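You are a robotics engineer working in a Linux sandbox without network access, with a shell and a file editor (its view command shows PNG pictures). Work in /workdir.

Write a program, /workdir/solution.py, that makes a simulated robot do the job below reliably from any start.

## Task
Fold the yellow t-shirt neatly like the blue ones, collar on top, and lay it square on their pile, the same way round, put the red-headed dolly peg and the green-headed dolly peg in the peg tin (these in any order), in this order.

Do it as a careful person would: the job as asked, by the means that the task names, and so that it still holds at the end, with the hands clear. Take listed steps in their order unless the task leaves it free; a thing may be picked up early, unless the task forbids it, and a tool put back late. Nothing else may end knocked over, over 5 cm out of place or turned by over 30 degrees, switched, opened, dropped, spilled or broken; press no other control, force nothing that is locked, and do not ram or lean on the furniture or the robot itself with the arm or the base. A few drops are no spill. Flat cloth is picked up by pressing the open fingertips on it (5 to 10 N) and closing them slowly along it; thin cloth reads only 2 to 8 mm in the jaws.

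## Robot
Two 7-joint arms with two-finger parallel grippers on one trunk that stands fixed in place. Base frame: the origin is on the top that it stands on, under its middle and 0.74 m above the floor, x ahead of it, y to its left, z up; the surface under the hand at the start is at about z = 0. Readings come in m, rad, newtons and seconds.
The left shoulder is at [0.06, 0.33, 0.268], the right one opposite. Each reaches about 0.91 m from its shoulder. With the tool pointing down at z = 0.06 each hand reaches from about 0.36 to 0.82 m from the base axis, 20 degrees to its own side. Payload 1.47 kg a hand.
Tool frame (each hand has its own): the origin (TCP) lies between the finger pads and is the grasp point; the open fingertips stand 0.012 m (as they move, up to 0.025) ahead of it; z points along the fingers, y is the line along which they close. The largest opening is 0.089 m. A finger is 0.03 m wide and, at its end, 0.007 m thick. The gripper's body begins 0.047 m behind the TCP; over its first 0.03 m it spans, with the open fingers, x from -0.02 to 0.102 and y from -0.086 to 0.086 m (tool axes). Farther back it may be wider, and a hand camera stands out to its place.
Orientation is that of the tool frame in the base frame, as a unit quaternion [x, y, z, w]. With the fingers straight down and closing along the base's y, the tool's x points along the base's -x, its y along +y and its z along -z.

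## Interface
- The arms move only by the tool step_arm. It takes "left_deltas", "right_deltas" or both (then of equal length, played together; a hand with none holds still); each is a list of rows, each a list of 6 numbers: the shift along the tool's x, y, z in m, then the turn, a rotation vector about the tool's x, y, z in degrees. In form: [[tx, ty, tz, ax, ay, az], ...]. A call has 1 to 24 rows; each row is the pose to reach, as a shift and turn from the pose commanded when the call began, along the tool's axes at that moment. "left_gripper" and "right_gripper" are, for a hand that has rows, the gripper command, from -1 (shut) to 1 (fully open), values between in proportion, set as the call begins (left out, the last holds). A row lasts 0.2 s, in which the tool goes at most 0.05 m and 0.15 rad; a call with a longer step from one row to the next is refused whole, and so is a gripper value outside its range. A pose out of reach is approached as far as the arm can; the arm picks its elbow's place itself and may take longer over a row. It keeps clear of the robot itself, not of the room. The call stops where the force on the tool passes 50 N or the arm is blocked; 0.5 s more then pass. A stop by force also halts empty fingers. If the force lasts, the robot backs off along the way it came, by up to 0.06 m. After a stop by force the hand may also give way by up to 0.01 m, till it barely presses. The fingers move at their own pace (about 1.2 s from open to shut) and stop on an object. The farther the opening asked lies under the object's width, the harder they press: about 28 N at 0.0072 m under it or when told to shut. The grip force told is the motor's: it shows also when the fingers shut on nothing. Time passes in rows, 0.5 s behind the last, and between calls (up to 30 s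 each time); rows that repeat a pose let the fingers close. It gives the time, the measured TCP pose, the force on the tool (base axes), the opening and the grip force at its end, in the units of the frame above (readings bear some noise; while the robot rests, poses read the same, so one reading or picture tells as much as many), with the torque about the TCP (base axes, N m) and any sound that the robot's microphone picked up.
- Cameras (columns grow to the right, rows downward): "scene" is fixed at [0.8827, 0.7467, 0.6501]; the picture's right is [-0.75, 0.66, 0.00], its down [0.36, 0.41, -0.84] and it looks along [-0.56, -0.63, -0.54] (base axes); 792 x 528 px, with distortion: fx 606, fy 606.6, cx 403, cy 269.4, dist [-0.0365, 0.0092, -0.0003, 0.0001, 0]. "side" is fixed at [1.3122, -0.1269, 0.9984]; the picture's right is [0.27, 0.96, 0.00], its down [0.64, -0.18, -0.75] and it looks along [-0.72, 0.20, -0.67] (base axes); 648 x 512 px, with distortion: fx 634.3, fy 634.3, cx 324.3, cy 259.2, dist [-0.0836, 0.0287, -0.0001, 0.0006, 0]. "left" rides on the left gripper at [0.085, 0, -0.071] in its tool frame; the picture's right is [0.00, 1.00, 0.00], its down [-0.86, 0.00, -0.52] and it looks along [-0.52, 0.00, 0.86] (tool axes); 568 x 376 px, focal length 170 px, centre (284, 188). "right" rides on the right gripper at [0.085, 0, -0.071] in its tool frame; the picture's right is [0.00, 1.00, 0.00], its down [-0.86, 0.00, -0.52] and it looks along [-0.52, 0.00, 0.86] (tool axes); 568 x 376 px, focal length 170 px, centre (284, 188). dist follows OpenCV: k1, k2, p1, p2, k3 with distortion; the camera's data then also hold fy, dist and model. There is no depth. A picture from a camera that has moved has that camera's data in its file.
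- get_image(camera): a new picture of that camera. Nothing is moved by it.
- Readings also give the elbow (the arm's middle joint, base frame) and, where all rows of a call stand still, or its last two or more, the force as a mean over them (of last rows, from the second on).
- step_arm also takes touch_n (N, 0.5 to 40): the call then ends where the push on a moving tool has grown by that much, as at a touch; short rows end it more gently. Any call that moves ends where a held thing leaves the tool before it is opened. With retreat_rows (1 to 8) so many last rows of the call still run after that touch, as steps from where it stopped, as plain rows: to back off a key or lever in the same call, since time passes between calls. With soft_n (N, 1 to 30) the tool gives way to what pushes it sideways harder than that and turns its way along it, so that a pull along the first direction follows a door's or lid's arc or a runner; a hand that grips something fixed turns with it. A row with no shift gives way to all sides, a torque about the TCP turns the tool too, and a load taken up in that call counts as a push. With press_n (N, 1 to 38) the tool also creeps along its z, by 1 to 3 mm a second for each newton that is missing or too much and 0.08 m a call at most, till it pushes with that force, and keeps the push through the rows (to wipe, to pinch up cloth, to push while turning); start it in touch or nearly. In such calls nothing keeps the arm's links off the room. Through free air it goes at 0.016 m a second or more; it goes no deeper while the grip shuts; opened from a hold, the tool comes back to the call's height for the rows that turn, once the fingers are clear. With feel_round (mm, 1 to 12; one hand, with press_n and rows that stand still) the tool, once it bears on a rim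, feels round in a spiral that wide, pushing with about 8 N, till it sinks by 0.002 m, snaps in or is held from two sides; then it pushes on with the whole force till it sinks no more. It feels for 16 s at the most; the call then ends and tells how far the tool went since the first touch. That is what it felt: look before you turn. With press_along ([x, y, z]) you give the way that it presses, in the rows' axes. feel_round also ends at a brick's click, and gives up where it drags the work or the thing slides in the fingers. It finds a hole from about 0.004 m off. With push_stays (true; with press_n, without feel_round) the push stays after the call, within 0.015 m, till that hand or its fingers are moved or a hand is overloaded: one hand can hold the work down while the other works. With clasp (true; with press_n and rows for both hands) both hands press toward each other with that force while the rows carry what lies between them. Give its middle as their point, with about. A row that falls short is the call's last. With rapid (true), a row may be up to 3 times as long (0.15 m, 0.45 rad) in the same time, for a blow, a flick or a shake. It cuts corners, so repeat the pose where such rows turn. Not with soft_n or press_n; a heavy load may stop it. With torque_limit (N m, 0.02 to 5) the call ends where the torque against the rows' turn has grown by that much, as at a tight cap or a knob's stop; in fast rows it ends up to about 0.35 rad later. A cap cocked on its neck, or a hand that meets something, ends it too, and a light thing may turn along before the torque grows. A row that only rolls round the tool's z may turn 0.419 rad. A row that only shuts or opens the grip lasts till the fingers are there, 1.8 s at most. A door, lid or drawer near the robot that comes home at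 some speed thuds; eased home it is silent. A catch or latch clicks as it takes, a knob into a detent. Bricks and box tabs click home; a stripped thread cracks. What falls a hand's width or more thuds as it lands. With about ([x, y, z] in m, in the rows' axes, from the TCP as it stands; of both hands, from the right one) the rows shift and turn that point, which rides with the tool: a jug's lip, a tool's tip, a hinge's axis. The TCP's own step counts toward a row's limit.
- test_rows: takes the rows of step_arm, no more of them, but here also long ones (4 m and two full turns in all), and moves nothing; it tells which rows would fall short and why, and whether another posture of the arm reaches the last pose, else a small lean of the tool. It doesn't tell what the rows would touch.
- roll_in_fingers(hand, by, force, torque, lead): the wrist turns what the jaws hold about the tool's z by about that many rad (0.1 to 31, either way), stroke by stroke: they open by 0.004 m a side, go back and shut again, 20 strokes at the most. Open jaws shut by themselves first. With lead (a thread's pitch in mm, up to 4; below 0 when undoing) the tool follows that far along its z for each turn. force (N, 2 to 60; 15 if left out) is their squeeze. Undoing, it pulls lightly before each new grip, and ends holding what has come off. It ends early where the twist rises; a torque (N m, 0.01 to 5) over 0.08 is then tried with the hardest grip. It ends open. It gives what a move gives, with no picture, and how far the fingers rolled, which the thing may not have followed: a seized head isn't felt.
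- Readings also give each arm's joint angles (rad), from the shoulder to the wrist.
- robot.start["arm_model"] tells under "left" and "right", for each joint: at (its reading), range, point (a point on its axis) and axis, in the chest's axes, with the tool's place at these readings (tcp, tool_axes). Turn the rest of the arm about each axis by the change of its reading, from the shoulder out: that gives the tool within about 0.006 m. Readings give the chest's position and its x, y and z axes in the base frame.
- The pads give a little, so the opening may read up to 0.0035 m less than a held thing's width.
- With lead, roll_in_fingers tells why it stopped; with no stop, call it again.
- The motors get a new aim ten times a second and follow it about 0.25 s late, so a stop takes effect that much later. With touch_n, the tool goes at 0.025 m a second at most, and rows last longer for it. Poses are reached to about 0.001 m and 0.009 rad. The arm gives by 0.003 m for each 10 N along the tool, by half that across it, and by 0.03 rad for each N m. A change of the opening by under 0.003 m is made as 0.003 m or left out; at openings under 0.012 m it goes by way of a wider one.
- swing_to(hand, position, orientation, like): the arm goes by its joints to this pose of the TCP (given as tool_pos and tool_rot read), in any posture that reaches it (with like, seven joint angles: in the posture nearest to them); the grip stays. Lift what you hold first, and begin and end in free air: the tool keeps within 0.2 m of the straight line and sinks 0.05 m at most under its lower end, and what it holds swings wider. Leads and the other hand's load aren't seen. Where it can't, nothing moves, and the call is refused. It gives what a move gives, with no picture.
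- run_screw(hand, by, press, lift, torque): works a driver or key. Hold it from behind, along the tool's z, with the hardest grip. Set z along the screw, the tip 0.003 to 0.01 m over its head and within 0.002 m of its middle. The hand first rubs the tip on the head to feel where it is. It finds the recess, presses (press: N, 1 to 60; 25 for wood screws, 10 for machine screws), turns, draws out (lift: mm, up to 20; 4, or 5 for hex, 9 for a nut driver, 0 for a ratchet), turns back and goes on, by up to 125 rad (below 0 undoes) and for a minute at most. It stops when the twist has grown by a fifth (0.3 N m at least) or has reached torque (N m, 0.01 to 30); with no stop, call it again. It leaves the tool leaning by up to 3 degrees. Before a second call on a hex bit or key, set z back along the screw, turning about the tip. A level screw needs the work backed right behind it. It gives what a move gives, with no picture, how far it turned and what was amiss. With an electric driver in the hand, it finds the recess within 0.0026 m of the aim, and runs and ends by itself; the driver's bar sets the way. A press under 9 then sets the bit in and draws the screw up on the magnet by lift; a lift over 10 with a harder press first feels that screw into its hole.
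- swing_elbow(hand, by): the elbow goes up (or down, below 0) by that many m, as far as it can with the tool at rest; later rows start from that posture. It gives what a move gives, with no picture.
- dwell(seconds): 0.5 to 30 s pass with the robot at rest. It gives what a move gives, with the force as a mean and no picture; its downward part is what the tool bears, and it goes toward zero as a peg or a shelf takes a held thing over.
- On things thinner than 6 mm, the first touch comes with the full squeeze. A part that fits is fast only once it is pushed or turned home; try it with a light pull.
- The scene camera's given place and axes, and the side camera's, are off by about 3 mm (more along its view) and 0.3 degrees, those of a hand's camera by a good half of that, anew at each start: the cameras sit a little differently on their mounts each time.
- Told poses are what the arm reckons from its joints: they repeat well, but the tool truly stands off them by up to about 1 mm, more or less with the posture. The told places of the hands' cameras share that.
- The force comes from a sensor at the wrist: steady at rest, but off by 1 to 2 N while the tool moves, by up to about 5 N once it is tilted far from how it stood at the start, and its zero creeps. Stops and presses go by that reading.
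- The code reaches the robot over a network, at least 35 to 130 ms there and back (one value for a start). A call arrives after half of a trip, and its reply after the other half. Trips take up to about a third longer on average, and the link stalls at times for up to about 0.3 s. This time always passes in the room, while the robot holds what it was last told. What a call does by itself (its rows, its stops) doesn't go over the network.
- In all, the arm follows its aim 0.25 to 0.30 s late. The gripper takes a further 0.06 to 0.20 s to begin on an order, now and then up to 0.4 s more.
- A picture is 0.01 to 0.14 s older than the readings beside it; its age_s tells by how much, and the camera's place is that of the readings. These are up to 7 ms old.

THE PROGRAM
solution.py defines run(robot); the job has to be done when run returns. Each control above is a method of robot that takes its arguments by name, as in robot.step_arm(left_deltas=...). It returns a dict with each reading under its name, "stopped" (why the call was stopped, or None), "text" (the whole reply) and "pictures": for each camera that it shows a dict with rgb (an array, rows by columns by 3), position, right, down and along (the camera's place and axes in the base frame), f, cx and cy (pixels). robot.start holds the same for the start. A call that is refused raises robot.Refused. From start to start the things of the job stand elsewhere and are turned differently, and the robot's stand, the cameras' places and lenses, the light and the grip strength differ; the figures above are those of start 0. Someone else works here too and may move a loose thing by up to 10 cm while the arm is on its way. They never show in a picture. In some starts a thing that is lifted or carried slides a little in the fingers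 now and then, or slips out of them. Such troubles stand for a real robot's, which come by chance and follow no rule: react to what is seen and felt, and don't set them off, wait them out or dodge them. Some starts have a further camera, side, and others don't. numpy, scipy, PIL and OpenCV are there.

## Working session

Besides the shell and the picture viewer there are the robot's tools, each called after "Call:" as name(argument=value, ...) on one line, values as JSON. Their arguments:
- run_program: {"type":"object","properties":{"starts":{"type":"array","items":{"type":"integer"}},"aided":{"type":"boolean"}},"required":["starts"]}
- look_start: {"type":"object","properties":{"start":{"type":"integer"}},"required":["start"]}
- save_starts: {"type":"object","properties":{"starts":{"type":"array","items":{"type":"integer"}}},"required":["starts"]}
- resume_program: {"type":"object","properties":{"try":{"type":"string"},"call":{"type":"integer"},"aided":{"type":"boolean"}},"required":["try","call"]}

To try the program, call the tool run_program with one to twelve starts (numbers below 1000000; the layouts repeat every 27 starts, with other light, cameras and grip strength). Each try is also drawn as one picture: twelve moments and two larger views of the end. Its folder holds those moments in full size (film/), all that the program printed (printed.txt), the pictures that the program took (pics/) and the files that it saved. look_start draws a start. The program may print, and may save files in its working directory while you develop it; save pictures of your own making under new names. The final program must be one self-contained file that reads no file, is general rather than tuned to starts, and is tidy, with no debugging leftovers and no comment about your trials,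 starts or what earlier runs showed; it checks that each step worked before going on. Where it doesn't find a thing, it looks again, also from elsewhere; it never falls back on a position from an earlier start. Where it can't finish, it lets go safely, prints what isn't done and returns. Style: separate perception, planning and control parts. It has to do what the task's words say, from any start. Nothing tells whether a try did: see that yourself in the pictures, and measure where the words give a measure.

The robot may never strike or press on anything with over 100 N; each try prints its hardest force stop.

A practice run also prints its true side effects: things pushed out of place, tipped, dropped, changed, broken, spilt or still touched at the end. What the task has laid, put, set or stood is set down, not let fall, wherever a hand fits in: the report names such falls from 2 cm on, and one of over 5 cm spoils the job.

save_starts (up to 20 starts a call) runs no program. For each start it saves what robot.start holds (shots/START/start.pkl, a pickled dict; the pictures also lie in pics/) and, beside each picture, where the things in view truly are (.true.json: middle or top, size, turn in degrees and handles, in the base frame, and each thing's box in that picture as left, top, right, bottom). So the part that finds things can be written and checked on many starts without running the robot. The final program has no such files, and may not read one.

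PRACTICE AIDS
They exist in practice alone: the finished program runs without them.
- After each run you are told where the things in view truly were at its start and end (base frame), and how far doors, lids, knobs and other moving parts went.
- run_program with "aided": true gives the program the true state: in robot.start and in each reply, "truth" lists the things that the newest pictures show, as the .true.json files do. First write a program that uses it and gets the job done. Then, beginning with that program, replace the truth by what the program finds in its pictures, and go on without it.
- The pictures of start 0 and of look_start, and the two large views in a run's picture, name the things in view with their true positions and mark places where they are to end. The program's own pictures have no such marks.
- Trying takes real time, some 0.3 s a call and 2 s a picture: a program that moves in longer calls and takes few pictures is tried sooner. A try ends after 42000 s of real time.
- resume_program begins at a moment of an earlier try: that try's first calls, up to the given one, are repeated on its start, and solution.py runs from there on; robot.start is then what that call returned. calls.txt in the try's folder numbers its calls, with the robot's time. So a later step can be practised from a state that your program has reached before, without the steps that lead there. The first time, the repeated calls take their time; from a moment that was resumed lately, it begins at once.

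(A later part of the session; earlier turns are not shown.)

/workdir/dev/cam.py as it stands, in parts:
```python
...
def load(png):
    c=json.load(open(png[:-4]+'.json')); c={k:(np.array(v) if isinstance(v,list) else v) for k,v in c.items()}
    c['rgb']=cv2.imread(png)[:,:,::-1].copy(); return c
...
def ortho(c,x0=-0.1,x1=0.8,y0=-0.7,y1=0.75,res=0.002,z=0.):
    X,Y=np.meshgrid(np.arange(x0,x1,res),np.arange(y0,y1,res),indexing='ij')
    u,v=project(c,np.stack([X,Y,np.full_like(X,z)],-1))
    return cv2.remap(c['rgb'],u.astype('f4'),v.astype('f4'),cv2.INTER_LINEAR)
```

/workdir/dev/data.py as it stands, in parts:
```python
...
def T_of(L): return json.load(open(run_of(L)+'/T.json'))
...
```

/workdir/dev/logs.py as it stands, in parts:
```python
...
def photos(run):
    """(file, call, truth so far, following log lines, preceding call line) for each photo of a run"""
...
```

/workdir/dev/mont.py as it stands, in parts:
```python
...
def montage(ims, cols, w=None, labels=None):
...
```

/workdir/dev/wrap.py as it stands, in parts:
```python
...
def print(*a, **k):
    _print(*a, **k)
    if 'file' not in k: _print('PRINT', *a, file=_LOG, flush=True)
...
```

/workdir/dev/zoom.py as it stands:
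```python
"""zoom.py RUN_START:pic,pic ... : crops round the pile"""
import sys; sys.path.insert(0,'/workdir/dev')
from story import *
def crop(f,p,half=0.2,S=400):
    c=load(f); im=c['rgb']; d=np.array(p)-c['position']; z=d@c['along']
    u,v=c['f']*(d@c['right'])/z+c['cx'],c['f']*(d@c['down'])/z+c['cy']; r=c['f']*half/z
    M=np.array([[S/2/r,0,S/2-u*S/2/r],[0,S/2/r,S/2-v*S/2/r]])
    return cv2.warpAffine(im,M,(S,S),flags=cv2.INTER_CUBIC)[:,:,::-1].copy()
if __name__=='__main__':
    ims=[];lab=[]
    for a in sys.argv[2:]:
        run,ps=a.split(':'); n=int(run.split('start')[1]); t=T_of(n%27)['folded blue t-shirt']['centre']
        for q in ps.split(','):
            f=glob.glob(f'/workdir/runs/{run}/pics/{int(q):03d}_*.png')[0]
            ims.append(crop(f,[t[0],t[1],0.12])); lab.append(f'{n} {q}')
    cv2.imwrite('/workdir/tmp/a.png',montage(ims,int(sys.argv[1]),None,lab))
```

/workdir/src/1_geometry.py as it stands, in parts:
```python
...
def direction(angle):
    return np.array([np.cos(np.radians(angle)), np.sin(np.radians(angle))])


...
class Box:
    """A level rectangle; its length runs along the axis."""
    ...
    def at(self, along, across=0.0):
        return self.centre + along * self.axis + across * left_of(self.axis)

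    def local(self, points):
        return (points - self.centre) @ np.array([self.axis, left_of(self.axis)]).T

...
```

Call:
run_program(starts=[111,122,119,124,108,109,112,118,120,127,129,134], aided=true)

```text
start 111: the program ran to its end; ended at 251 s after 142 calls; force stops 0; side effects: none; picture: runs/022_start111/film.png
truly, at the start (base frame, m): yellow t-shirt middle [0.316, -0.238, 0.032], its own corners (two of the hem, then the upper outer ends) [[0.298, -0.16, 0.001], [0.318, -0.23, 0.001], [0.226, -0.303, 0.001], [0.383, -0.171, 0.001]], the middle of its top edge [0.307, -0.325, 0.005], 21% lying open; red-headed dolly peg middle [0.571, 0.291, 0.008], turned 6.0 degrees; peg tin top [0.442, 0.205, 0.012], turned 90.0 degrees; green-headed dolly peg middle [0.651, 0.165, 0.016], turned 178.0 degrees; peg tin middle [0.442, 0.205, 0.031], turned 90.0 degrees; peg board middle [0.52, 0.205, 0.004], turned 90.0 degrees; folded blue t-shirt middle [0.519, 0.41, 0.039], turned 91.0 degrees
truly, at the end (base frame, m): yellow t-shirt middle [0.53, 0.422, 0.062], its own corners (two of the hem, then the upper outer ends) [[0.457, 0.379, 0.06], [0.458, 0.457, 0.059], [0.515, 0.45, 0.065], [0.527, 0.362, 0.068]], the middle of its top edge [0.41, 0.443, 0.051], 31% lying open; red-headed dolly peg middle [0.456, 0.204, 0.02], turned -89.0 degrees; peg tin top [0.441, 0.205, 0.012], turned 90.0 degrees; green-headed dolly peg middle [0.428, 0.193, 0.02], turned 90.0 degrees; peg tin middle [0.441, 0.205, 0.031], turned 90.0 degrees; peg board middle [0.52, 0.205, 0.004], turned 90.0 degrees; folded blue t-shirt middle [0.519, 0.41, 0.039], turned 91.0 degrees; folded blue t-shirt middle [0.519, 0.419, 0.018], turned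 89.0 degrees; linen board middle [0.52, 0.415, 0.004], turned 90.0 degrees; ironing basket middle [0.561, -0.489, 0.04], turned -177.0 degrees
Done: the yellow shirt lies folded on the pile, and both pegs are in the tin.

start 122: the program ran to its end; ended at 215 s after 122 calls; force stops 0; side effects: none; picture: runs/022_start122/film.png
truly, at the start (base frame, m): yellow t-shirt middle [0.412, -0.185, 0.032], its own corners (two of the hem, then the upper outer ends) [[0.395, -0.107, 0.001], [0.414, -0.178, 0.001], [0.321, -0.249, 0.001], [0.48, -0.119, 0.001]], the middle of its top edge [0.402, -0.272, 0.005], 21% lying open; red-headed dolly peg middle [0.555, 0.172, 0.016], turned -96.0 degrees; peg tin top [0.452, 0.199, 0.012], turned 87.0 degrees; green-headed dolly peg middle [0.658, 0.129, 0.016], turned -12.0 degrees; peg tin middle [0.452, 0.199, 0.031], turned 87.0 degrees; peg board middle [0.53, 0.194, 0.004], turned 87.0 degrees; folded blue t-shirt middle [0.526, 0.404, 0.039], turned 93.0 degrees; folded blue t-shirt middle [0.525, 0.411, 0.018], turned 91.0 degrees; linen board middle [0.527, 0.409, 0.004], turned 92.0 degrees; ironing basket middle [0.541, -0.462, 0.04], turned -171.0 degrees
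truly, at the end (base frame, m): yellow t-shirt middle [0.541, 0.411, 0.063], its own corners (two of the hem, then the upper outer ends) [[0.471, 0.374, 0.059], [0.471, 0.446, 0.061], [0.514, 0.468, 0.067], [0.529, 0.363, 0.066]], the middle of its top edge [0.422, 0.419, 0.051], 31% lying open; red-headed dolly peg middle [0.471, 0.198, 0.02], turned -94.0 degrees; peg tin top [0.454, 0.198, 0.012], turned 87.0 degrees; green-headed dolly peg middle [0.443, 0.206, 0.02], turned -94.0 degrees; peg tin middle [0.454, 0.198, 0.031], turned 87.0 degrees; peg board middle [0.531, 0.194, 0.004], turned 87.0 degrees; folded blue t-shirt middle [0.526, 0.404, 0.039], turned 93.0 degrees; folded blue t-shirt middle [0.525, 0.411, 0.018], turned 91.0 degrees; linen board middle [0.527, 0.409, 0.004], turned 92.0 degrees; ironing basket middle [0.541, -0.462, 0.04], turned -171.0 degrees
Done: the yellow shirt lies folded on the pile, and both pegs are in the tin.

start 119: the program ran to its end; ended at 242 s after 142 calls; force stops 0; side effects: none; picture: runs/022_start119/film.png
truly, at the start (base frame, m): yellow t-shirt middle [0.202, -0.002, 0.032], its own corners (two of the hem, then the upper outer ends) [[0.187, 0.077, 0.001], [0.204, 0.006, 0.001], [0.109, -0.063, 0.001], [0.271, 0.063, 0.001]], the middle of its top edge [0.19, -0.088, 0.005], 20% lying open; red-headed dolly peg middle [0.393, 0.326, 0.016], turned 120.0 degrees; peg tin top [0.299, 0.337, 0.012], turned 94.0 degrees; green-headed dolly peg middle [0.503, 0.308, 0.016], turned 135.0 degrees; folded blue t-shirt middle [0.366, 0.56, 0.039], turned 88.0 degrees; folded blue t-shirt middle [0.368, 0.571, 0.018], turned 85.0 degrees; linen board middle [0.368, 0.565, 0.004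], turned 86.0 degrees; peg tin middle [0.299, 0.337, 0.031], turned 94.0 degrees; peg board middle [0.377, 0.342, 0.004], turned 94.0 degrees
truly, at the end (base frame, m): yellow t-shirt middle [0.378, 0.561, 0.063], its own corners (two of the hem, then the upper outer ends) [[0.307, 0.53, 0.059], [0.311, 0.596, 0.058], [0.362, 0.615, 0.063], [0.371, 0.523, 0.064]], the middle of its top edge [0.258, 0.543, 0.051], 30% lying open; red-headed dolly peg middle [0.314, 0.323, 0.02], turned 94.0 degrees; peg tin top [0.299, 0.336, 0.012], turned 94.0 degrees; green-headed dolly peg middle [0.287, 0.331, 0.02], turned 94.0 degrees; peg tin middle [0.299, 0.336, 0.031], turned 94.0 degrees; peg board middle [0.377, 0.342, 0.004], turned 94.0 degrees; ironing basket middle [0.322, -0.345, 0.04], turned 173.0 degrees; folded blue t-shirt middle [0.366, 0.56, 0.039], turned 88.0 degrees; folded blue t-shirt middle [0.368, 0.571, 0.018], turned 85.0 degrees; linen board middle [0.368, 0.565, 0.004], turned 86.0 degrees
Done: the yellow shirt lies folded on the pile, and both pegs are in the tin.

start 124: the program ran to its end; ended at 209 s after 122 calls; force stops 0; side effects: none; picture: runs/022_start124/film.png
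truly, at the start (base frame, m): yellow t-shirt middle [0.233, -0.073, 0.032], its own corners (two of the hem, then the upper outer ends) [[0.211, 0.004, 0.001], [0.235, -0.065, 0.001], [0.147, -0.143, 0.001], [0.296, -0.002, 0.001]], the middle of its top edge [0.229, -0.16, 0.005], 20% lying open; red-headed dolly peg middle [0.439, 0.276, 0.016], turned 177.0 degrees; peg tin top [0.304, 0.321, 0.012], turned 99.0 degrees; green-headed dolly peg middle [0.402, 0.363, 0.016], turned -116.0 degrees; folded blue t-shirt middle [0.425, 0.555, 0.039], turned 94.0 degrees; folded blue t-shirt middle [0.423, 0.561, 0.018], turned 92.0 degrees; peg board middle [0.381, 0.333, 0.004], turned 99.0 degrees; peg tin middle [0.304, 0.321, 0.031], turned 99.0 degrees; linen board middle [0.426, 0.56, 0.004], turned 93.0 degrees
truly, at the end (base frame, m): yellow t-shirt middle [0.427, 0.526, 0.064], its own corners (two of the hem, then the upper outer ends) [[0.349, 0.486, 0.058], [0.357, 0.542, 0.061], [0.422, 0.627, 0.051], [0.463, 0.449, 0.064]], the middle of its top edge [0.308, 0.504, 0.043], 28% lying open; red-headed dolly peg middle [0.326, 0.314, 0.02], turned 97.0 degrees; peg tin top [0.305, 0.322, 0.012], turned 99.0 degrees; green-headed dolly peg middle [0.296, 0.319, 0.02], turned -85.0 degrees; peg tin middle [0.305, 0.322, 0.031], turned 99.0 degrees; peg board middle [0.381, 0.333, 0.004], turned 99.0 degrees; ironing basket middle [0.358, -0.332, 0.04], turned 167.0 degrees; folded blue t-shirt middle [0.423, 0.544, 0.039], turned 97.0 degrees; folded blue t-shirt middle [0.421, 0.548, 0.018], turned 95.0 degrees; linen board middle [0.426, 0.56, 0.004], turned 93.0 degrees
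Done: the yellow shirt lies folded on the pile, and both pegs are in the tin.

start 108: the program ran to its end; ended at 231 s after 130 calls; force stops 0; side effects: none; picture: runs/022_start108/film.png
truly, at the start (base frame, m): yellow t-shirt middle [0.316, -0.126, 0.032], its own corners (two of the hem, then the upper outer ends) [[0.299, -0.049, 0.001], [0.318, -0.119, 0.001], [0.225, -0.19, 0.001], [0.384, -0.06, 0.001]], the middle of its top edge [0.306, -0.213, 0.005], 21% lying open; red-headed dolly peg middle [0.562, 0.356, 0.016], turned 39.0 degrees; peg tin top [0.442, 0.305, 0.012], turned 90.0 degrees; green-headed dolly peg middle [0.612, 0.286, 0.016], turned 4.0 degrees; peg tin middle [0.442, 0.305, 0.031], turned 90.0 degrees; folded blue t-shirt middle [0.519, 0.51, 0.039], turned 91.0 degrees; folded blue t-shirt middle [0.52, 0.518, 0.018], turned 89.0 degrees; peg board middle [0.52, 0.305, 0.004], turned 90.0 degrees; linen board middle [0.52, 0.515, 0.004], turned 90.0 degrees
truly, at the end (base frame, m): yellow t-shirt middle [0.526, 0.525, 0.063], its own corners (two of the hem, then the upper outer ends) [[0.455, 0.494, 0.06], [0.475, 0.592, 0.06], [0.505, 0.55, 0.055], [0.522, 0.431, 0.067]], the middle of its top edge [0.41, 0.546, 0.051], 30% lying open; red-headed dolly peg middle [0.454, 0.294, 0.02], turned 90.0 degrees; peg tin top [0.442, 0.305, 0.012], turned 90.0 degrees; green-headed dolly peg middle [0.434, 0.306, 0.02], turned -90.0 degrees; peg tin middle [0.442, 0.305, 0.031], turned 90.0 degrees; peg board middle [0.52, 0.305, 0.004], turned 90.0 degrees; folded blue t-shirt middle [0.519, 0.51, 0.039], turned 91.0 degrees; ironing basket middle [0.478, -0.379, 0.04], turned -171.0 degrees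; folded blue t-shirt middle [0.52, 0.519, 0.018], turned 89.0 degrees; linen board middle [0.52, 0.515, 0.004], turned 90.0 degrees
Done: the yellow shirt lies folded on the pile, and both pegs are in the tin.

start 109: the program ran to its end; ended at 221 s after 134 calls; force stops 0; side effects: none; picture: runs/022_start109/film.png
truly, at the start (base frame, m): yellow t-shirt middle [0.424, -0.191, 0.032], its own corners (two of the hem, then the upper outer ends) [[0.439, -0.113, 0.001], [0.429, -0.185, 0.001], [0.316, -0.215, 0.001], [0.513, -0.156, 0.001]], the middle of its top edge [0.382, -0.267, 0.005], 21% lying open; red-headed dolly peg middle [0.565, 0.193, 0.016], turned -98.0 degrees; peg tin top [0.451, 0.176, 0.012], turned 88.0 degrees; green-headed dolly peg middle [0.656, 0.233, 0.016], turned -29.0 degrees; peg tin middle [0.451, 0.176, 0.031], turned 88.0 degrees; folded blue t-shirt middle [0.519, 0.41, 0.039], turned 91.0 degrees; peg board middle [0.529, 0.174, 0.004], turned 88.0 degrees; folded blue t-shirt middle [0.52, 0.419, 0.018], turned 89.0 degrees
truly, at the end (base frame, m): yellow t-shirt middle [0.531, 0.421, 0.063], its own corners (two of the hem, then the upper outer ends) [[0.448, 0.392, 0.057], [0.448, 0.461, 0.058], [0.522, 0.475, 0.063], [0.574, 0.337, 0.065]], the middle of its top edge [0.414, 0.437, 0.054], 28% lying open; red-headed dolly peg middle [0.466, 0.173, 0.02], turned -92.0 degrees; peg tin top [0.451, 0.176, 0.012], turned 88.0 degrees; green-headed dolly peg middle [0.439, 0.175, 0.02], turned -92.0 degrees; peg tin middle [0.451, 0.176, 0.031], turned 88.0 degrees; peg board middle [0.529, 0.174, 0.004], turned 88.0 degrees; folded blue t-shirt middle [0.519, 0.41, 0.039], turned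 91.0 degrees; folded blue t-shirt middle [0.519, 0.419, 0.018], turned 89.0 degrees; linen board middle [0.52, 0.415, 0.004], turned 90.0 degrees; ironing basket middle [0.539, -0.485, 0.04], turned 164.0 degrees
A try with the green peg failed: the green peg cannot be found
Done: the yellow shirt lies folded on the pile, and both pegs are in the tin.

start 112: the program ran to its end; ended at 205 s after 122 calls; force stops 0; side effects: none; picture: runs/022_start112/film.png
truly, at the start (base frame, m): yellow t-shirt middle [0.345, -0.257, 0.032], its own corners (two of the hem, then the upper outer ends) [[0.357, -0.178, 0.001], [0.349, -0.251, 0.001], [0.237, -0.284, 0.001], [0.432, -0.219, 0.001]], the middle of its top edge [0.304, -0.334, 0.005], 21% lying open; red-headed dolly peg middle [0.548, 0.221, 0.016], turned 79.0 degrees; peg tin top [0.444, 0.193, 0.012], turned 91.0 degrees; green-headed dolly peg middle [0.605, 0.111, 0.008], turned 14.0 degrees; peg tin middle [0.444, 0.193, 0.031], turned 91.0 degrees; peg board middle [0.522, 0.195, 0.004], turned 91.0 degrees; folded blue t-shirt middle [0.519, 0.41, 0.039], turned 91.0 degrees; folded blue t-shirt middle [0.52, 0.419, 0.018], turned 89.0 degrees; linen board middle [0.52, 0.415, 0.004], turned 90.0 degrees
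truly, at the end (base frame, m): yellow t-shirt middle [0.529, 0.425, 0.063], its own corners (two of the hem, then the upper outer ends) [[0.455, 0.399, 0.058], [0.461, 0.456, 0.058], [0.514, 0.432, 0.061], [0.521, 0.367, 0.066]], the middle of its top edge [0.411, 0.44, 0.051], 29% lying open; red-headed dolly peg middle [0.46, 0.183, 0.02], turned 90.0 degrees; peg tin top [0.444, 0.193, 0.012], turned 92.0 degrees; green-headed dolly peg middle [0.433, 0.195, 0.02], turned -90.0 degrees; peg tin middle [0.444, 0.193, 0.031], turned 92.0 degrees; peg board middle [0.522, 0.195, 0.004], turned 92.0 degrees; folded blue t-shirt middle [0.519, 0.41, 0.039], turned 91.0 degrees; folded blue t-shirt middle [0.52, 0.419, 0.018], turned 89.0 degrees; linen board middle [0.52, 0.415, 0.004], turned 90.0 degrees; ironing basket middle [0.538, -0.481, 0.04], turned -164.0 degrees
Done: the yellow shirt lies folded on the pile, and both pegs are in the tin.

start 118: the program ran to its end; ended at 203 s after 122 calls; force stops 0; side effects: none; picture: runs/022_start118/film.png
truly, at the start (base frame, m): yellow t-shirt middle [0.297, -0.102, 0.032], its own corners (two of the hem, then the upper outer ends) [[0.313, -0.024, 0.001], [0.302, -0.096, 0.001], [0.189, -0.125, 0.001], [0.386, -0.068, 0.001]], the middle of its top edge [0.254, -0.178, 0.005], 21% lying open; red-headed dolly peg middle [0.428, 0.249, 0.016], turned -98.0 degrees; peg tin top [0.342, 0.305, 0.012], turned 90.0 degrees; green-headed dolly peg middle [0.561, 0.274, 0.014], turned 127.0 degrees; folded blue t-shirt middle [0.434, 0.512, 0.039], turned 88.0 degrees; folded blue t-shirt middle [0.435, 0.522, 0.018], turned 86.0 degrees; peg tin middle [0.342, 0.305, 0.031],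 turned 90.0 degrees; linen board middle [0.435, 0.517, 0.004], turned 87.0 degrees; peg board middle [0.42, 0.305, 0.004], turned 90.0 degrees
truly, at the end (base frame, m): yellow t-shirt middle [0.445, 0.527, 0.063], its own corners (two of the hem, then the upper outer ends) [[0.364, 0.492, 0.059], [0.373, 0.552, 0.058], [0.432, 0.545, 0.062], [0.451, 0.473, 0.059]], the middle of its top edge [0.332, 0.551, 0.051], 28% lying open; red-headed dolly peg middle [0.358, 0.301, 0.02], turned -89.0 degrees; peg tin top [0.342, 0.305, 0.012], turned 90.0 degrees; green-headed dolly peg middle [0.33, 0.292, 0.02], turned 90.0 degrees; peg tin middle [0.342, 0.305, 0.031], turned 90.0 degrees; peg board middle [0.42, 0.305, 0.004], turned 90.0 degrees; ironing basket middle [0.409, -0.355, 0.04], turned 178.0 degrees; folded blue t-shirt middle [0.434, 0.512, 0.039], turned 88.0 degrees; folded blue t-shirt middle [0.435, 0.522, 0.018], turned 86.0 degrees; linen board middle [0.435, 0.517, 0.004], turned 87.0 degrees
Done: the yellow shirt lies folded on the pile, and both pegs are in the tin.

start 120: the program ran to its end; ended at 218 s after 122 calls; force stops 0; side effects: none; picture: runs/022_start120/film.png
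truly, at the start (base frame, m): yellow t-shirt middle [0.425, -0.161, 0.032], its own corners (two of the hem, then the upper outer ends) [[0.39, -0.089, 0.001], [0.425, -0.153, 0.001], [0.352, -0.245, 0.001], [0.475, -0.08, 0.001]], the middle of its top edge [0.436, -0.247, 0.005], 21% lying open; red-headed dolly peg middle [0.54, 0.205, 0.016], turned 96.0 degrees; peg tin top [0.442, 0.205, 0.012], turned 90.0 degrees; green-headed dolly peg middle [0.641, 0.194, 0.016], turned -129.0 degrees; folded blue t-shirt middle [0.531, 0.405, 0.039], turned 93.0 degrees; folded blue t-shirt middle [0.53, 0.412, 0.018], turned 90.0 degrees
truly, at the end (base frame, m): yellow t-shirt middle [0.538, 0.407, 0.062], its own corners (two of the hem, then the upper outer ends) [[0.46, 0.361, 0.059], [0.465, 0.435, 0.059], [0.532, 0.457, 0.065], [0.523, 0.365, 0.066]], the middle of its top edge [0.426, 0.388, 0.051], 29% lying open; red-headed dolly peg middle [0.462, 0.198, 0.02], turned 89.0 degrees; peg tin top [0.444, 0.205, 0.012], turned 90.0 degrees; green-headed dolly peg middle [0.434, 0.206, 0.02], turned -90.0 degrees; peg tin middle [0.444, 0.205, 0.031], turned 90.0 degrees; peg board middle [0.52, 0.205, 0.004], turned 90.0 degrees; folded blue t-shirt middle [0.531, 0.405, 0.039], turned 93.0 degrees; folded blue t-shirt middle [0.53, 0.412, 0.018], turned 90.0 degrees; linen board middle [0.532, 0.41, 0.004], turned 92.0 degrees; ironing basket middle [0.547, -0.486, 0.04], turned 177.0 degrees
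Done: the yellow shirt lies folded on the pile, and both pegs are in the tin.

start 127: the program ran to its end; ended at 222 s after 133 calls; force stops 0; side effects: none; picture: runs/022_start127/film.png
truly, at the start (base frame, m): yellow t-shirt middle [0.307, -0.222, 0.032], its own corners (two of the hem, then the upper outer ends) [[0.323, -0.144, 0.001], [0.313, -0.216, 0.001], [0.199, -0.245, 0.001], [0.396, -0.188, 0.001]], the middle of its top edge [0.264, -0.298, 0.005], 21% lying open; red-headed dolly peg middle [0.644, 0.2, 0.016], turned -130.0 degrees; peg tin top [0.442, 0.205, 0.012], turned 90.0 degrees; green-headed dolly peg middle [0.618, 0.112, 0.008], turned -3.0 degrees; folded blue t-shirt middle [0.524, 0.41, 0.039], turned 94.0 degrees; folded blue t-shirt middle [0.522, 0.416, 0.018], turned 91.0 degrees; linen board middle [0.525, 0.415, 0.004], turned 93.0 degrees; peg tin middle [0.442, 0.205, 0.031], turned 90.0 degrees
truly, at the end (base frame, m): yellow t-shirt middle [0.533, 0.417, 0.063], its own corners (two of the hem, then the upper outer ends) [[0.459, 0.392, 0.06], [0.462, 0.427, 0.059], [0.521, 0.456, 0.059], [0.534, 0.375, 0.066]], the middle of its top edge [0.419, 0.41, 0.051], 27% lying open; red-headed dolly peg middle [0.456, 0.202, 0.02], turned -90.0 degrees; peg tin top [0.442, 0.205, 0.012], turned 90.0 degrees; green-headed dolly peg middle [0.429, 0.203, 0.02], turned -90.0 degrees; peg tin middle [0.442, 0.205, 0.031], turned 90.0 degrees; peg board middle [0.52, 0.205, 0.004], turned 90.0 degrees; folded blue t-shirt middle [0.524, 0.41, 0.039], turned 94.0 degrees; folded blue t-shirt middle [0.522, 0.416, 0.018], turned 91.0 degrees; linen board middle [0.525, 0.415, 0.004], turned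 93.0 degrees; ironing basket middle [0.535, -0.459, 0.04], turned 176.0 degrees
A try with the green peg failed: stopped in row 4 (left hand): the held thing left the tool; the commanded pose is now the measured one
Done: the yellow shirt lies folded on the pile, and both pegs are in the tin.

start 129: the program ran to its end; ended at 213 s after 133 calls; force stops 0; side effects: none; picture: runs/022_start129/film.png
truly, at the start (base frame, m): yellow t-shirt middle [0.426, -0.224, 0.032], its own corners (two of the hem, then the upper outer ends) [[0.443, -0.147, 0.001], [0.431, -0.219, 0.001], [0.317, -0.245, 0.001], [0.515, -0.192, 0.001]], the middle of its top edge [0.382, -0.299, 0.005], 21% lying open; red-headed dolly peg middle [0.568, 0.14, 0.016], turned 48.0 degrees; peg tin top [0.445, 0.168, 0.012], turned 93.0 degrees; green-headed dolly peg middle [0.641, 0.162, 0.016], turned 80.0 degrees; peg tin middle [0.445, 0.168, 0.031], turned 93.0 degrees; peg board middle [0.523, 0.172, 0.004], turned 93.0 degrees; folded blue t-shirt middle [0.519, 0.41, 0.039], turned 91.0 degrees; folded blue t-shirt middle [0.52, 0.418, 0.018], turned 89.0 degrees; linen board middle [0.52, 0.415, 0.004], turned 90.0 degrees
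truly, at the end (base frame, m): yellow t-shirt middle [0.533, 0.423, 0.063], its own corners (two of the hem, then the upper outer ends) [[0.453, 0.374, 0.058], [0.467, 0.442, 0.061], [0.537, 0.429, 0.068], [0.512, 0.381, 0.058]], the middle of its top edge [0.42, 0.447, 0.051], 28% lying open; red-headed dolly peg middle [0.461, 0.154, 0.02], turned 91.0 degrees; peg tin top [0.447, 0.167, 0.012], turned 93.0 degrees; green-headed dolly peg middle [0.44, 0.155, 0.02], turned 93.0 degrees; peg tin middle [0.447, 0.167, 0.031], turned 93.0 degrees; peg board middle [0.524, 0.172, 0.004], turned 93.0 degrees; folded blue t-shirt middle [0.519, 0.41, 0.039], turned 91.0 degrees; folded blue t-shirt middle [0.52, 0.418, 0.018], turned 89.0 degrees; linen board middle [0.52, 0.415, 0.004], turned 90.0 degrees; ironing basket middle [0.524, -0.512, 0.04], turned -178.0 degrees
A hand holds too few layers of the folded shirt: it is taken again, deeper.
Done: the yellow shirt lies folded on the pile, and both pegs are in the tin.

start 134: the program ran to its end; ended at 208 s after 122 calls; force stops 0; side effects: none; picture: runs/022_start134/film.png
truly, at the start (base frame, m): yellow t-shirt middle [0.303, -0.112, 0.032], its own corners (two of the hem, then the upper outer ends) [[0.28, -0.035, 0.001], [0.304, -0.104, 0.001], [0.217, -0.183, 0.001], [0.365, -0.04, 0.001]], the middle of its top edge [0.3, -0.199, 0.005], 21% lying open; red-headed dolly peg middle [0.439, 0.236, 0.016], turned 47.0 degrees; peg tin top [0.342, 0.255, 0.012], turned 90.0 degrees; green-headed dolly peg middle [0.559, 0.242, 0.015], turned -139.0 degrees; folded blue t-shirt middle [0.413, 0.46, 0.039], turned 89.0 degrees; peg tin middle [0.342, 0.255, 0.031], turned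 90.0 degrees; peg board middle [0.42, 0.255, 0.004], turned 90.0 degrees; folded blue t-shirt middle [0.414, 0.47, 0.018], turned 86.0 degrees; linen board middle [0.414, 0.465, 0.004], turned 87.0 degrees
truly, at the end (base frame, m): yellow t-shirt middle [0.425, 0.467, 0.063], its own corners (two of the hem, then the upper outer ends) [[0.346, 0.45, 0.059], [0.343, 0.493, 0.06], [0.425, 0.481, 0.069], [0.421, 0.42, 0.064]], the middle of its top edge [0.314, 0.484, 0.051], 29% lying open; red-headed dolly peg middle [0.361, 0.248, 0.02], turned 91.0 degrees; peg tin top [0.343, 0.255, 0.012], turned 90.0 degrees; green-headed dolly peg middle [0.334, 0.251, 0.02], turned -91.0 degrees; peg tin middle [0.343, 0.255, 0.031], turned 90.0 degrees; peg board middle [0.42, 0.255, 0.004], turned 90.0 degrees; folded blue t-shirt middle [0.413, 0.46, 0.039], turned 89.0 degrees; folded blue t-shirt middle [0.414, 0.47, 0.018], turned 86.0 degrees; ironing basket middle [0.432, -0.422, 0.04], turned 172.0 degrees; linen board middle [0.414, 0.465, 0.004], turned 87.0 degrees
Done: the yellow shirt lies folded on the pile, and both pegs are in the tin.
```

```bash
cd /workdir && cat > dev/onpile.py <<'E'
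"""onpile.py RUN [starts]: every overhead look at the packet on the pile, with the true pile outline"""
import sys; sys.path.insert(0,'/workdir/dev')
from zoom import *
runs=sorted(glob.glob(f'/workdir/runs/{sys.argv[1]}_*'),key=lambda r:int(r.split('start')[1]))
if sys.argv[2:]: runs=[r for r in runs if r.split('start')[1] in sys.argv[2:]]
ims=[];lab=[]
for run in runs:
    n=run.split('start')[1]
    for f,c,T,nxt,last in photos(run):
        if 'find_cloth' not in nxt or T['yellow t-shirt']['centre'][2]<0.05: continue
        b=T['folded blue t-shirt']; t=b['centre']; y=T['yellow t-shirt']; S=250; res=0.3/S
        im=ortho(load(f),t[0]-0.15,t[0]+0.15,t[1]-0.15,t[1]+0.15,res=res,z=0.064)[:S,:S,::-1].copy()
        B=Box(np.zeros(2),direction(b['yaw']-90),0.229,0.189)
        cv2.polylines(im,[np.array([(B.at(i*0.1145,j*0.0945)[::-1]+0.15)/res for i,j in ((1,1),(1,-1),(-1,-1),(-1,1))]).round().astype('i4')],True,(255,255,255),1)
        ims.append(im); lab.append(f'{n} c{c}'); B.centre=np.array(t[:2])
        q=B.local(np.array(y['corners'])[:,:2]); q=q[np.lexsort((q[:,1]>0,q[:,0]>0))]
        print(n,c,'pile',t[:2],b['yaw'],'top',y['top_z'],'neck',(B.local(np.array(y['neck'][:2]))*1000).round().astype(int).tolist(),'corners',(q*1000).round().astype(int).tolist())
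cv2.imwrite('/workdir/tmp/a.png',montage(ims,6,None,lab))
E
python3 dev/onpile.py 022; grep -h "CARRY\|SMOOTH" runs/022_*/log.txt | tr '\n' ' '; python3 dev/bite.py 022 2>&1 | tail -3
```

```text
108 84 pile [0.519, 0.51] 91.0 top 0.099 neck [-104, -11] corners [[-100, -98], [-106, 75], [85, -115], [107, 78]]
108 92 pile [0.519, 0.51] 91.0 top 0.098 neck [-104, 20] corners [[-105, -70], [-89, 108], [83, -101], [109, 95]]
108 99 pile [0.519, 0.51] 91.0 top 0.1 neck [-108, 38] corners [[-116, -45], [-94, 119], [77, -97], [110, 95]]
109 84 pile [0.519, 0.41] 91.0 top 0.093 neck [-96, 5] corners [[-95, -67], [-92, 98], [104, -90], [110, 97]]
109 91 pile [0.519, 0.41] 91.0 top 0.091 neck [-105, 29] corners [[-103, -41], [-91, 104], [93, -85], [110, 97]]
111 104 pile [0.519, 0.41] 91.0 top 0.088 neck [-102, 17] corners [[-94, -87], [-90, 100], [104, -103], [116, 99]]
111 111 pile [0.519, 0.41] 91.0 top 0.091 neck [-108, 35] corners [[-98, -73], [-81, 130], [99, -93], [116, 99]]
112 84 pile [0.519, 0.41] 91.0 top 0.09 neck [-99, 0] corners [[-98, -78], [-96, 85], [107, -90], [111, 96]]
112 91 pile [0.519, 0.41] 91.0 top 0.094 neck [-107, 32] corners [[-110, -54], [-78, 123], [88, -85], [114, 97]]
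118 84 pile [0.434, 0.512] 88.0 top 0.085 neck [-98, 3] corners [[-93, -82], [-103, 85], [108, -86], [109, 100]]
118 91 pile [0.434, 0.512] 88.0 top 0.096 neck [-103, 35] corners [[-103, -59], [-89, 115], [92, -83], [111, 101]]
119 95 pile [0.366, 0.56] 87.0 top 0.086 neck [-101, 0] corners [[-94, -88], [-91, 88], [111, -81], [100, 106]]
119 102 pile [0.366, 0.56] 88.0 top 0.09 neck [-107, -21] corners [[-96, -103], [-96, 77], [113, -84], [100, 101]]
120 84 pile [0.531, 0.405] 93.0 top 0.089 neck [-99, 11] corners [[-96, -92], [-89, 94], [101, -90], [104, 107]]
120 91 pile [0.531, 0.405] 93.0 top 0.088 neck [-106, -11] corners [[-94, -106], [-107, 77], [105, -91], [98, 103]]
122 84 pile [0.526, 0.404] 93.0 top 0.088 neck [-98, 8] corners [[-96, -93], [-89, 97], [107, -100], [121, 95]]
122 91 pile [0.526, 0.404] 93.0 top 0.085 neck [-103, 20] corners [[-101, -82], [-86, 114], [103, -98], [122, 96]]
124 84 pile [0.423, 0.544] 97.0 top 0.098 neck [-103, 20] corners [[-105, -74], [-94, 91], [82, -101], [111, 74]]
124 91 pile [0.423, 0.544] 97.0 top 0.09 neck [-119, -26] corners [[-98, -114], [-120, 48], [91, -104], [97, 71]]
127 84 pile [0.524, 0.41] 94.0 top 0.087 neck [-99, -6] corners [[-103, -81], [-100, 89], [105, -89], [104, 87]]
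127 91 pile [0.524, 0.41] 94.0 top 0.086 neck [-105, 7] corners [[-108, -72], [-97, 106], [102, -86], [107, 89]]
129 95 pile [0.519, 0.41] 91.0 top 0.087 neck [-93, 11] corners [[-82, -90], [-89, 87], [110, -90], [112, 97]]
129 102 pile [0.519, 0.41] 91.0 top 0.094 neck [-98, 39] corners [[-95, -70], [-83, 117], [102, -84], [113, 99]]
134 84 pile [0.413, 0.46] 89.0 top 0.086 neck [-96, 9] corners [[-88, -89], [-92, 93], [104, -93], [105, 101]]
134 91 pile [0.413, 0.46] 89.0 top 0.086 neck [-99, 22] corners [[-94, -86], [-91, 110], [100, -93], [105, 102]]
     CARRY bite 0.032 span 0.129 hem 0.181      SMOOTH True      CARRY bite 0.031 span 0.118 hem 0.170      SMOOTH True      CARRY bite 0.037 span 0.126 hem 0.178      SMOOTH True      CARRY bite 0.036 span 0.110 hem 0.162      SMOOTH True      CARRY bite 0.030 span 0.122 hem 0.174      SMOOTH True      CARRY bite 0.033 span 0.124 hem 0.176      SMOOTH True      CARRY bite 0.033 span 0.124 hem 0.176      SMOOTH True      CARRY bite 0.036 span 0.124 hem 0.176      SMOOTH True      CARRY bite 0.029 span 0.112 hem 0.164      SMOOTH True      CARRY bite 0.037 span 0.106 hem 0.158      SMOOTH True      CARRY bite 0.032 span 0.122 hem 0.174      CARRY bite 0.041 span 0.099 hem 0.174      SMOOTH True      CARRY bite 0.039 span 0.115 hem 0.167      SMOOTH True   File "/workdir/dev/bite.py", line 24, in <module>
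    C=Carry(c2,p2); mid=p2.at(p2.length/2-C.hang); ty=np.array([s*extent(c2.points,mid,s*left_of(p2.axis),0.015) for s in (1,-1)])
TypeError: Carry.__init__() missing 2 required positional arguments: 'hem_width' and 'least_bite'
```

View /workdir/tmp/a.png

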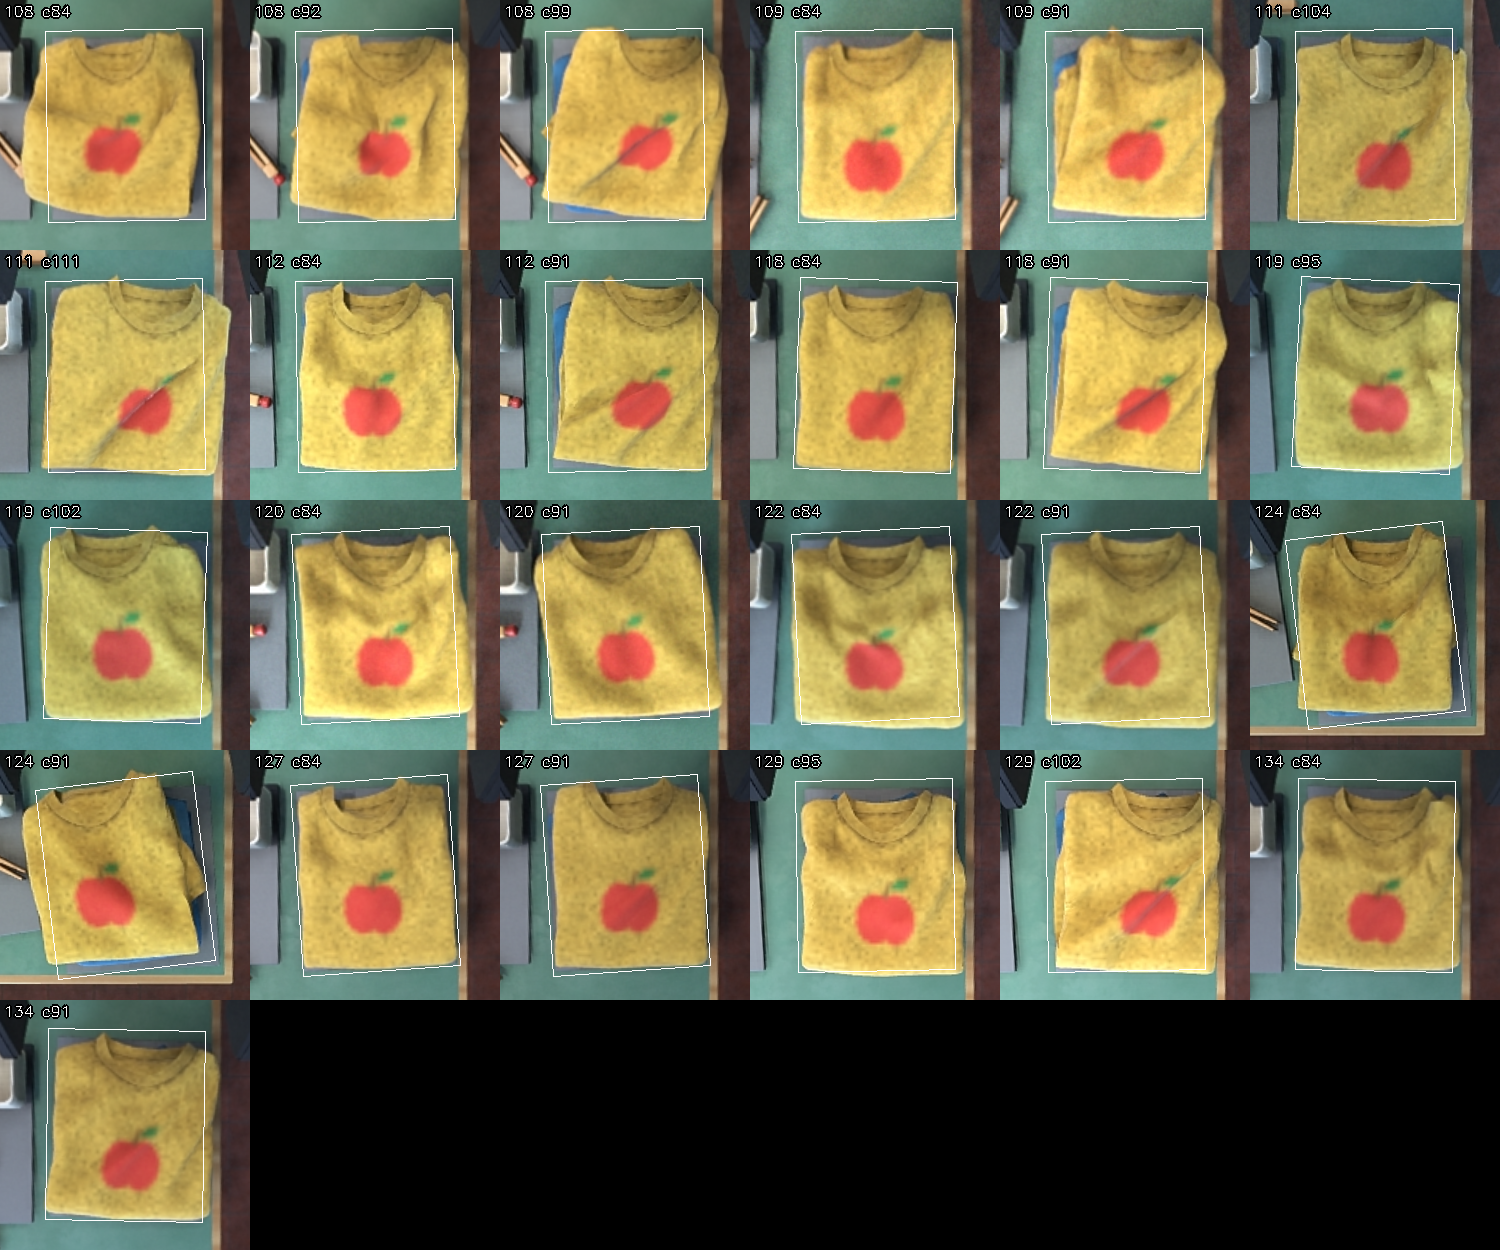

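```bash
cd /workdir && for n in 108 124; do grep "carry_to_pile\|find_pile\|truth folded" runs/022_start$n/log.txt | cut -c1-235 | tail -13; grep -A1 "carry_to_pile/f" runs/022_start$n/log.txt | grep yellow | cut -c1-290; done; cat > dev/carryseq.py <<'E'
"""carryseq.py RUN starts: scene/side pictures of the carry"""
import sys; sys.path.insert(0,'/workdir/dev')
from zoom import *
ims=[];lab=[]
for n in sys.argv[2:]:
    run=f'/workdir/runs/{sys.argv[1]}_start{n}'; t=T_of(int(n)%27)['folded blue t-shirt']['centre']
    P=[p for p in photos(run) if p[0].endswith('scene.png')]
    i=[k for k,p in enumerate(P) if 'carry_to_pile' in p[4]][-3]
    for k,(f,c,T,nxt,last) in enumerate(P[i:i+4]):
        ims.append(crop(f,T['yellow t-shirt']['centre'] if k<2 else [t[0],t[1]-0.03,0.09],0.2,380)); lab.append(f'{n} c{c}')
cv2.imwrite('/workdir/tmp/a.png',montage(ims,4,None,lab))
E
python3 dev/carryseq.py 022 108 124 119
```

```text
     truth folded blue t-shirt {'centre': [0.519, 0.51, 0.039], 'yaw': 91.0, 'tilt': 0}
       find_pile  (0.518 0.511 a2 L0.230 W0.185) cpu 0.06
       find_pile  (0.520 0.510 a2 L0.228 W0.188) cpu 0.07
       find_pile  (0.520 0.512 a2 L0.229 W0.189) cpu 0.07
[4512s t=136.3 c71] bring_to_pile/carry_to_pile/pinch_edges/press l:[0.374 0.094 0.036] F[ 0.   0.2 -0.3] w48.9 q[0.2 0.1 0.4] r:[ 0.398 -0.068  0.034] F[-0.2 -0.1  0.7] w48.9 q[ 1.2  0.2 -0.6] 
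[4555s t=137.5 c72] bring_to_pile/carry_to_pile/pinch_edges/press/stay l:[0.374 0.093 0.03 ] F[ 0.1 -0.2  1.8] w48.9 q[0.2 0.1 0.4] r:[ 0.397 -0.066  0.03 ] F[-0.4 -0.2  1.1] w48.9 q[ 1.2  0.3 -0.6] 
[4604s t=138.9 c73] bring_to_pile/carry_to_pile/pinch_edges/press/stay l:[0.374 0.093 0.029] F[-2.   1.9  6.9] w49.5 q[0.2 0.1 0.4] r:[ 0.398 -0.066  0.029] F[-0.6 -1.7  5.4] w49.2 q[ 1.2  0.3 -0.6] 
[4707s t=141.2 c74] bring_to_pile/carry_to_pile/pinch_edges l:[0.377 0.077 0.031] F[-0.5 -1.2  8.3] w8.1 q[0.2 0.2 0.4] r:[ 0.398 -0.05   0.032] F[-1.1  1.3 11.1] w8.7 q[ 1.2  0.3 -0.5] 
[4808s t=143.2 c75] bring_to_pile/carry_to_pile/f/carry_cloth l:[0.446 0.092 0.224] F[ 0.1 -2.5 -0.5] w7.2 q[ 0.2 -0.1  0.3] r:[ 0.465 -0.044  0.223] F[-0.4  2.5  0.3] w8.4 q[ 1.3  0.1 -0.7] 
[5058s t=147.9 c77] bring_to_pile/carry_to_pile/f/carry_cloth l:[0.557 0.571 0.228] F[ 0.3 -1.8 -0.4] w7.2 q[-0.3  0.3 -0.2] r:[0.55 0.42 0.21] F[-0.2  2.2  0.1] w8.1 q[ 1.1  1.3 -0.4] 
[5228s t=150.5 c79] bring_to_pile/carry_to_pile/f/carry_cloth l:[0.482 0.568 0.087] F[ 0.8 -0.6  1.2] w7.2 q[-0.4  0.3 -0.2] r:[0.48  0.422 0.082] F[0.5 0.6 1.9] w8.1 q[ 1.2  1.4 -0.5] 
[5318s t=152.1 c81] bring_to_pile/carry_to_pile/release_edges l:[0.482 0.588 0.086] F[ 0.4  0.2 -0.1] w49.5 q[-0.4  0.3 -0.2] r:[0.48  0.4   0.088] F[-0.1  0.2  0.1] w49.5 q[ 1.3  1.2 -0.4] 
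[5374s t=154.2 c82] bring_to_pile/carry_to_pile/release_edges/release l:[0.481 0.588 0.176] F[ 0.1  0.1 -0.2] w49.5 q[-0.4  0.2 -0.2] r:[0.48  0.4   0.178] F[ 0.   0.2 -0.2] w49.5 q[ 1.3  1.1 -0.5] 
     truth yellow t-shirt {'centre': [0.487, 0.027, 0.181], 'corners': [[0.381, 0.101, 0.202], [0.405, -0.071, 0.219], [0.556, -0.066, 0.152], [0.531, 0.123, 0.13]], 'own_corners': [[0.426, -0.02, 0.187], [0.437, 0.08, 0.188], [0.47, 0.055, 0.181], [0.507, -0.047, 0.21]], 'neck': [0.393, 0
     truth yellow t-shirt {'centre': [0.587, 0.499, 0.184], 'corners': [[0.51, 0.419, 0.161], [0.619, 0.392, 0.145], [0.647, 0.584, 0.135], [0.492, 0.588, 0.204]], 'own_corners': [[0.539, 0.472, 0.173], [0.545, 0.561, 0.19], [0.576, 0.535, 0.184], [0.591, 0.417, 0.212]], 'neck': [0.51, 0.5
     truth yellow t-shirt {'centre': [0.527, 0.497, 0.066], 'corners': [[0.417, 0.581, 0.068], [0.425, 0.411, 0.053], [0.604, 0.398, 0.063], [0.624, 0.591, 0.058]], 'own_corners': [[0.46, 0.468, 0.056], [0.472, 0.557, 0.054], [0.504, 0.53, 0.056], [0.522, 0.418, 0.079]], 'neck': [0.418, 0.
       find_pile  (0.424 0.558 a6 L0.229 W0.185) cpu 0.06
       find_pile  (0.426 0.558 a6 L0.227 W0.186) cpu 0.07
       find_pile  (0.426 0.558 a6 L0.227 W0.187) cpu 0.06
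[4491s t=134.3 c71] bring_to_pile/carry_to_pile/pinch_edges/press l:[0.352 0.102 0.035] F[-0.3  0.   0.4] w46.0 q[0.2 0.  0.4] r:[ 0.379 -0.042  0.034] F[-0.4  0.  -0.3] w46.0 q[ 1.4  0.3 -0.7] 
[4538s t=135.5 c72] bring_to_pile/carry_to_pile/pinch_edges/press/stay l:[0.353 0.1   0.029] F[-0.2  0.5  1.9] w46.0 q[0.2 0.1 0.4] r:[ 0.378 -0.04   0.029] F[-2.9 -1.7  5.7] w46.4 q[ 1.4  0.3 -0.6] 
[4584s t=136.7 c73] bring_to_pile/carry_to_pile/pinch_edges/press/stay l:[0.353 0.1   0.029] F[-0.9  1.5  5.3] w46.4 q[0.2 0.1 0.4] r:[ 0.378 -0.04   0.029] F[-2.9 -2.1  6.8] w46.4 q[ 1.4  0.3 -0.6] 
[4683s t=138.8 c74] bring_to_pile/carry_to_pile/pinch_edges l:[0.356 0.087 0.032] F[-1.7 -0.2 10.3] w8.4 q[0.3 0.1 0.4] r:[ 0.377 -0.026  0.032] F[-1.6  1.2  7.9] w11.2 q[ 1.4  0.3 -0.6] 
[4784s t=140.8 c75] bring_to_pile/carry_to_pile/f/carry_cloth l:[0.423 0.101 0.223] F[ 0.2 -3.3 -0.5] w7.9 q[ 0.2 -0.2  0.3] r:[ 0.446 -0.018  0.224] F[-0.7  3.8 -0.3] w10.8 q[ 1.4  0.1 -0.8] 
[5024s t=145.3 c77] bring_to_pile/carry_to_pile/f/carry_cloth l:[0.452 0.61  0.224] F[ 0.  -4.2  0.3] w7.9 q[-0.3  0.1 -0.4] r:[0.456 0.475 0.21 ] F[ 0.2  4.6 -1.2] w10.3 q[ 1.3  1.3 -0.4] 
[5188s t=147.8 c79] bring_to_pile/carry_to_pile/f/carry_cloth l:[0.365 0.604 0.088] F[ 0.2 -3.2  1.1] w7.9 q[-0.4  0.1 -0.4] r:[0.372 0.472 0.082] F[0.1 3.4 0.7] w10.3 q[ 1.4  1.4 -0.5] 
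[5260s t=149.1 c81] bring_to_pile/carry_to_pile/release_edges l:[0.364 0.623 0.088] F[-0.3 -0.4  0.1] w46.0 q[-0.4  0.2 -0.4] r:[0.375 0.451 0.087] F[ 0.4 -0.3  0.3] w46.4 q[ 1.4  1.2 -0.5] 
[5329s t=151.1 c82] bring_to_pile/carry_to_pile/release_edges/release l:[0.364 0.623 0.178] F[-0.3  0.1 -0.3] w46.0 q[-0.4 -0.  -0.5] r:[0.376 0.451 0.178] F[0.4 0.  0.6] w46.4 q[ 1.5  1.1 -0.6] 
     truth folded blue t-shirt {'centre': [0.423, 0.544, 0.039], 'yaw': 97.0, 'tilt': 0}
     truth yellow t-shirt {'centre': [0.474, 0.049, 0.173], 'corners': [[0.382, 0.105, 0.218], [0.399, -0.024, 0.219], [0.533, -0.031, 0.13], [0.498, 0.141, 0.117]], 'own_corners': [[0.422, 0.017, 0.196], [0.425, 0.061, 0.193], [0.449, 0.125, 0.178], [0.508, -0.029, 0.184]], 'neck': [0.387
     truth yellow t-shirt {'centre': [0.495, 0.551, 0.176], 'corners': [[0.416, 0.479, 0.193], [0.534, 0.46, 0.131], [0.544, 0.636, 0.124], [0.412, 0.619, 0.218]], 'own_corners': [[0.445, 0.527, 0.19], [0.45, 0.572, 0.192], [0.483, 0.633, 0.178], [0.51, 0.466, 0.183]], 'neck': [0.414, 0.56
     truth yellow t-shirt {'centre': [0.432, 0.548, 0.067], 'corners': [[0.33, 0.471, 0.074], [0.515, 0.461, 0.069], [0.528, 0.637, 0.062], [0.324, 0.613, 0.082]], 'own_corners': [[0.355, 0.519, 0.059], [0.364, 0.565, 0.058], [0.425, 0.635, 0.061], [0.453, 0.466, 0.072]], 'neck': [0.322, 0
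```

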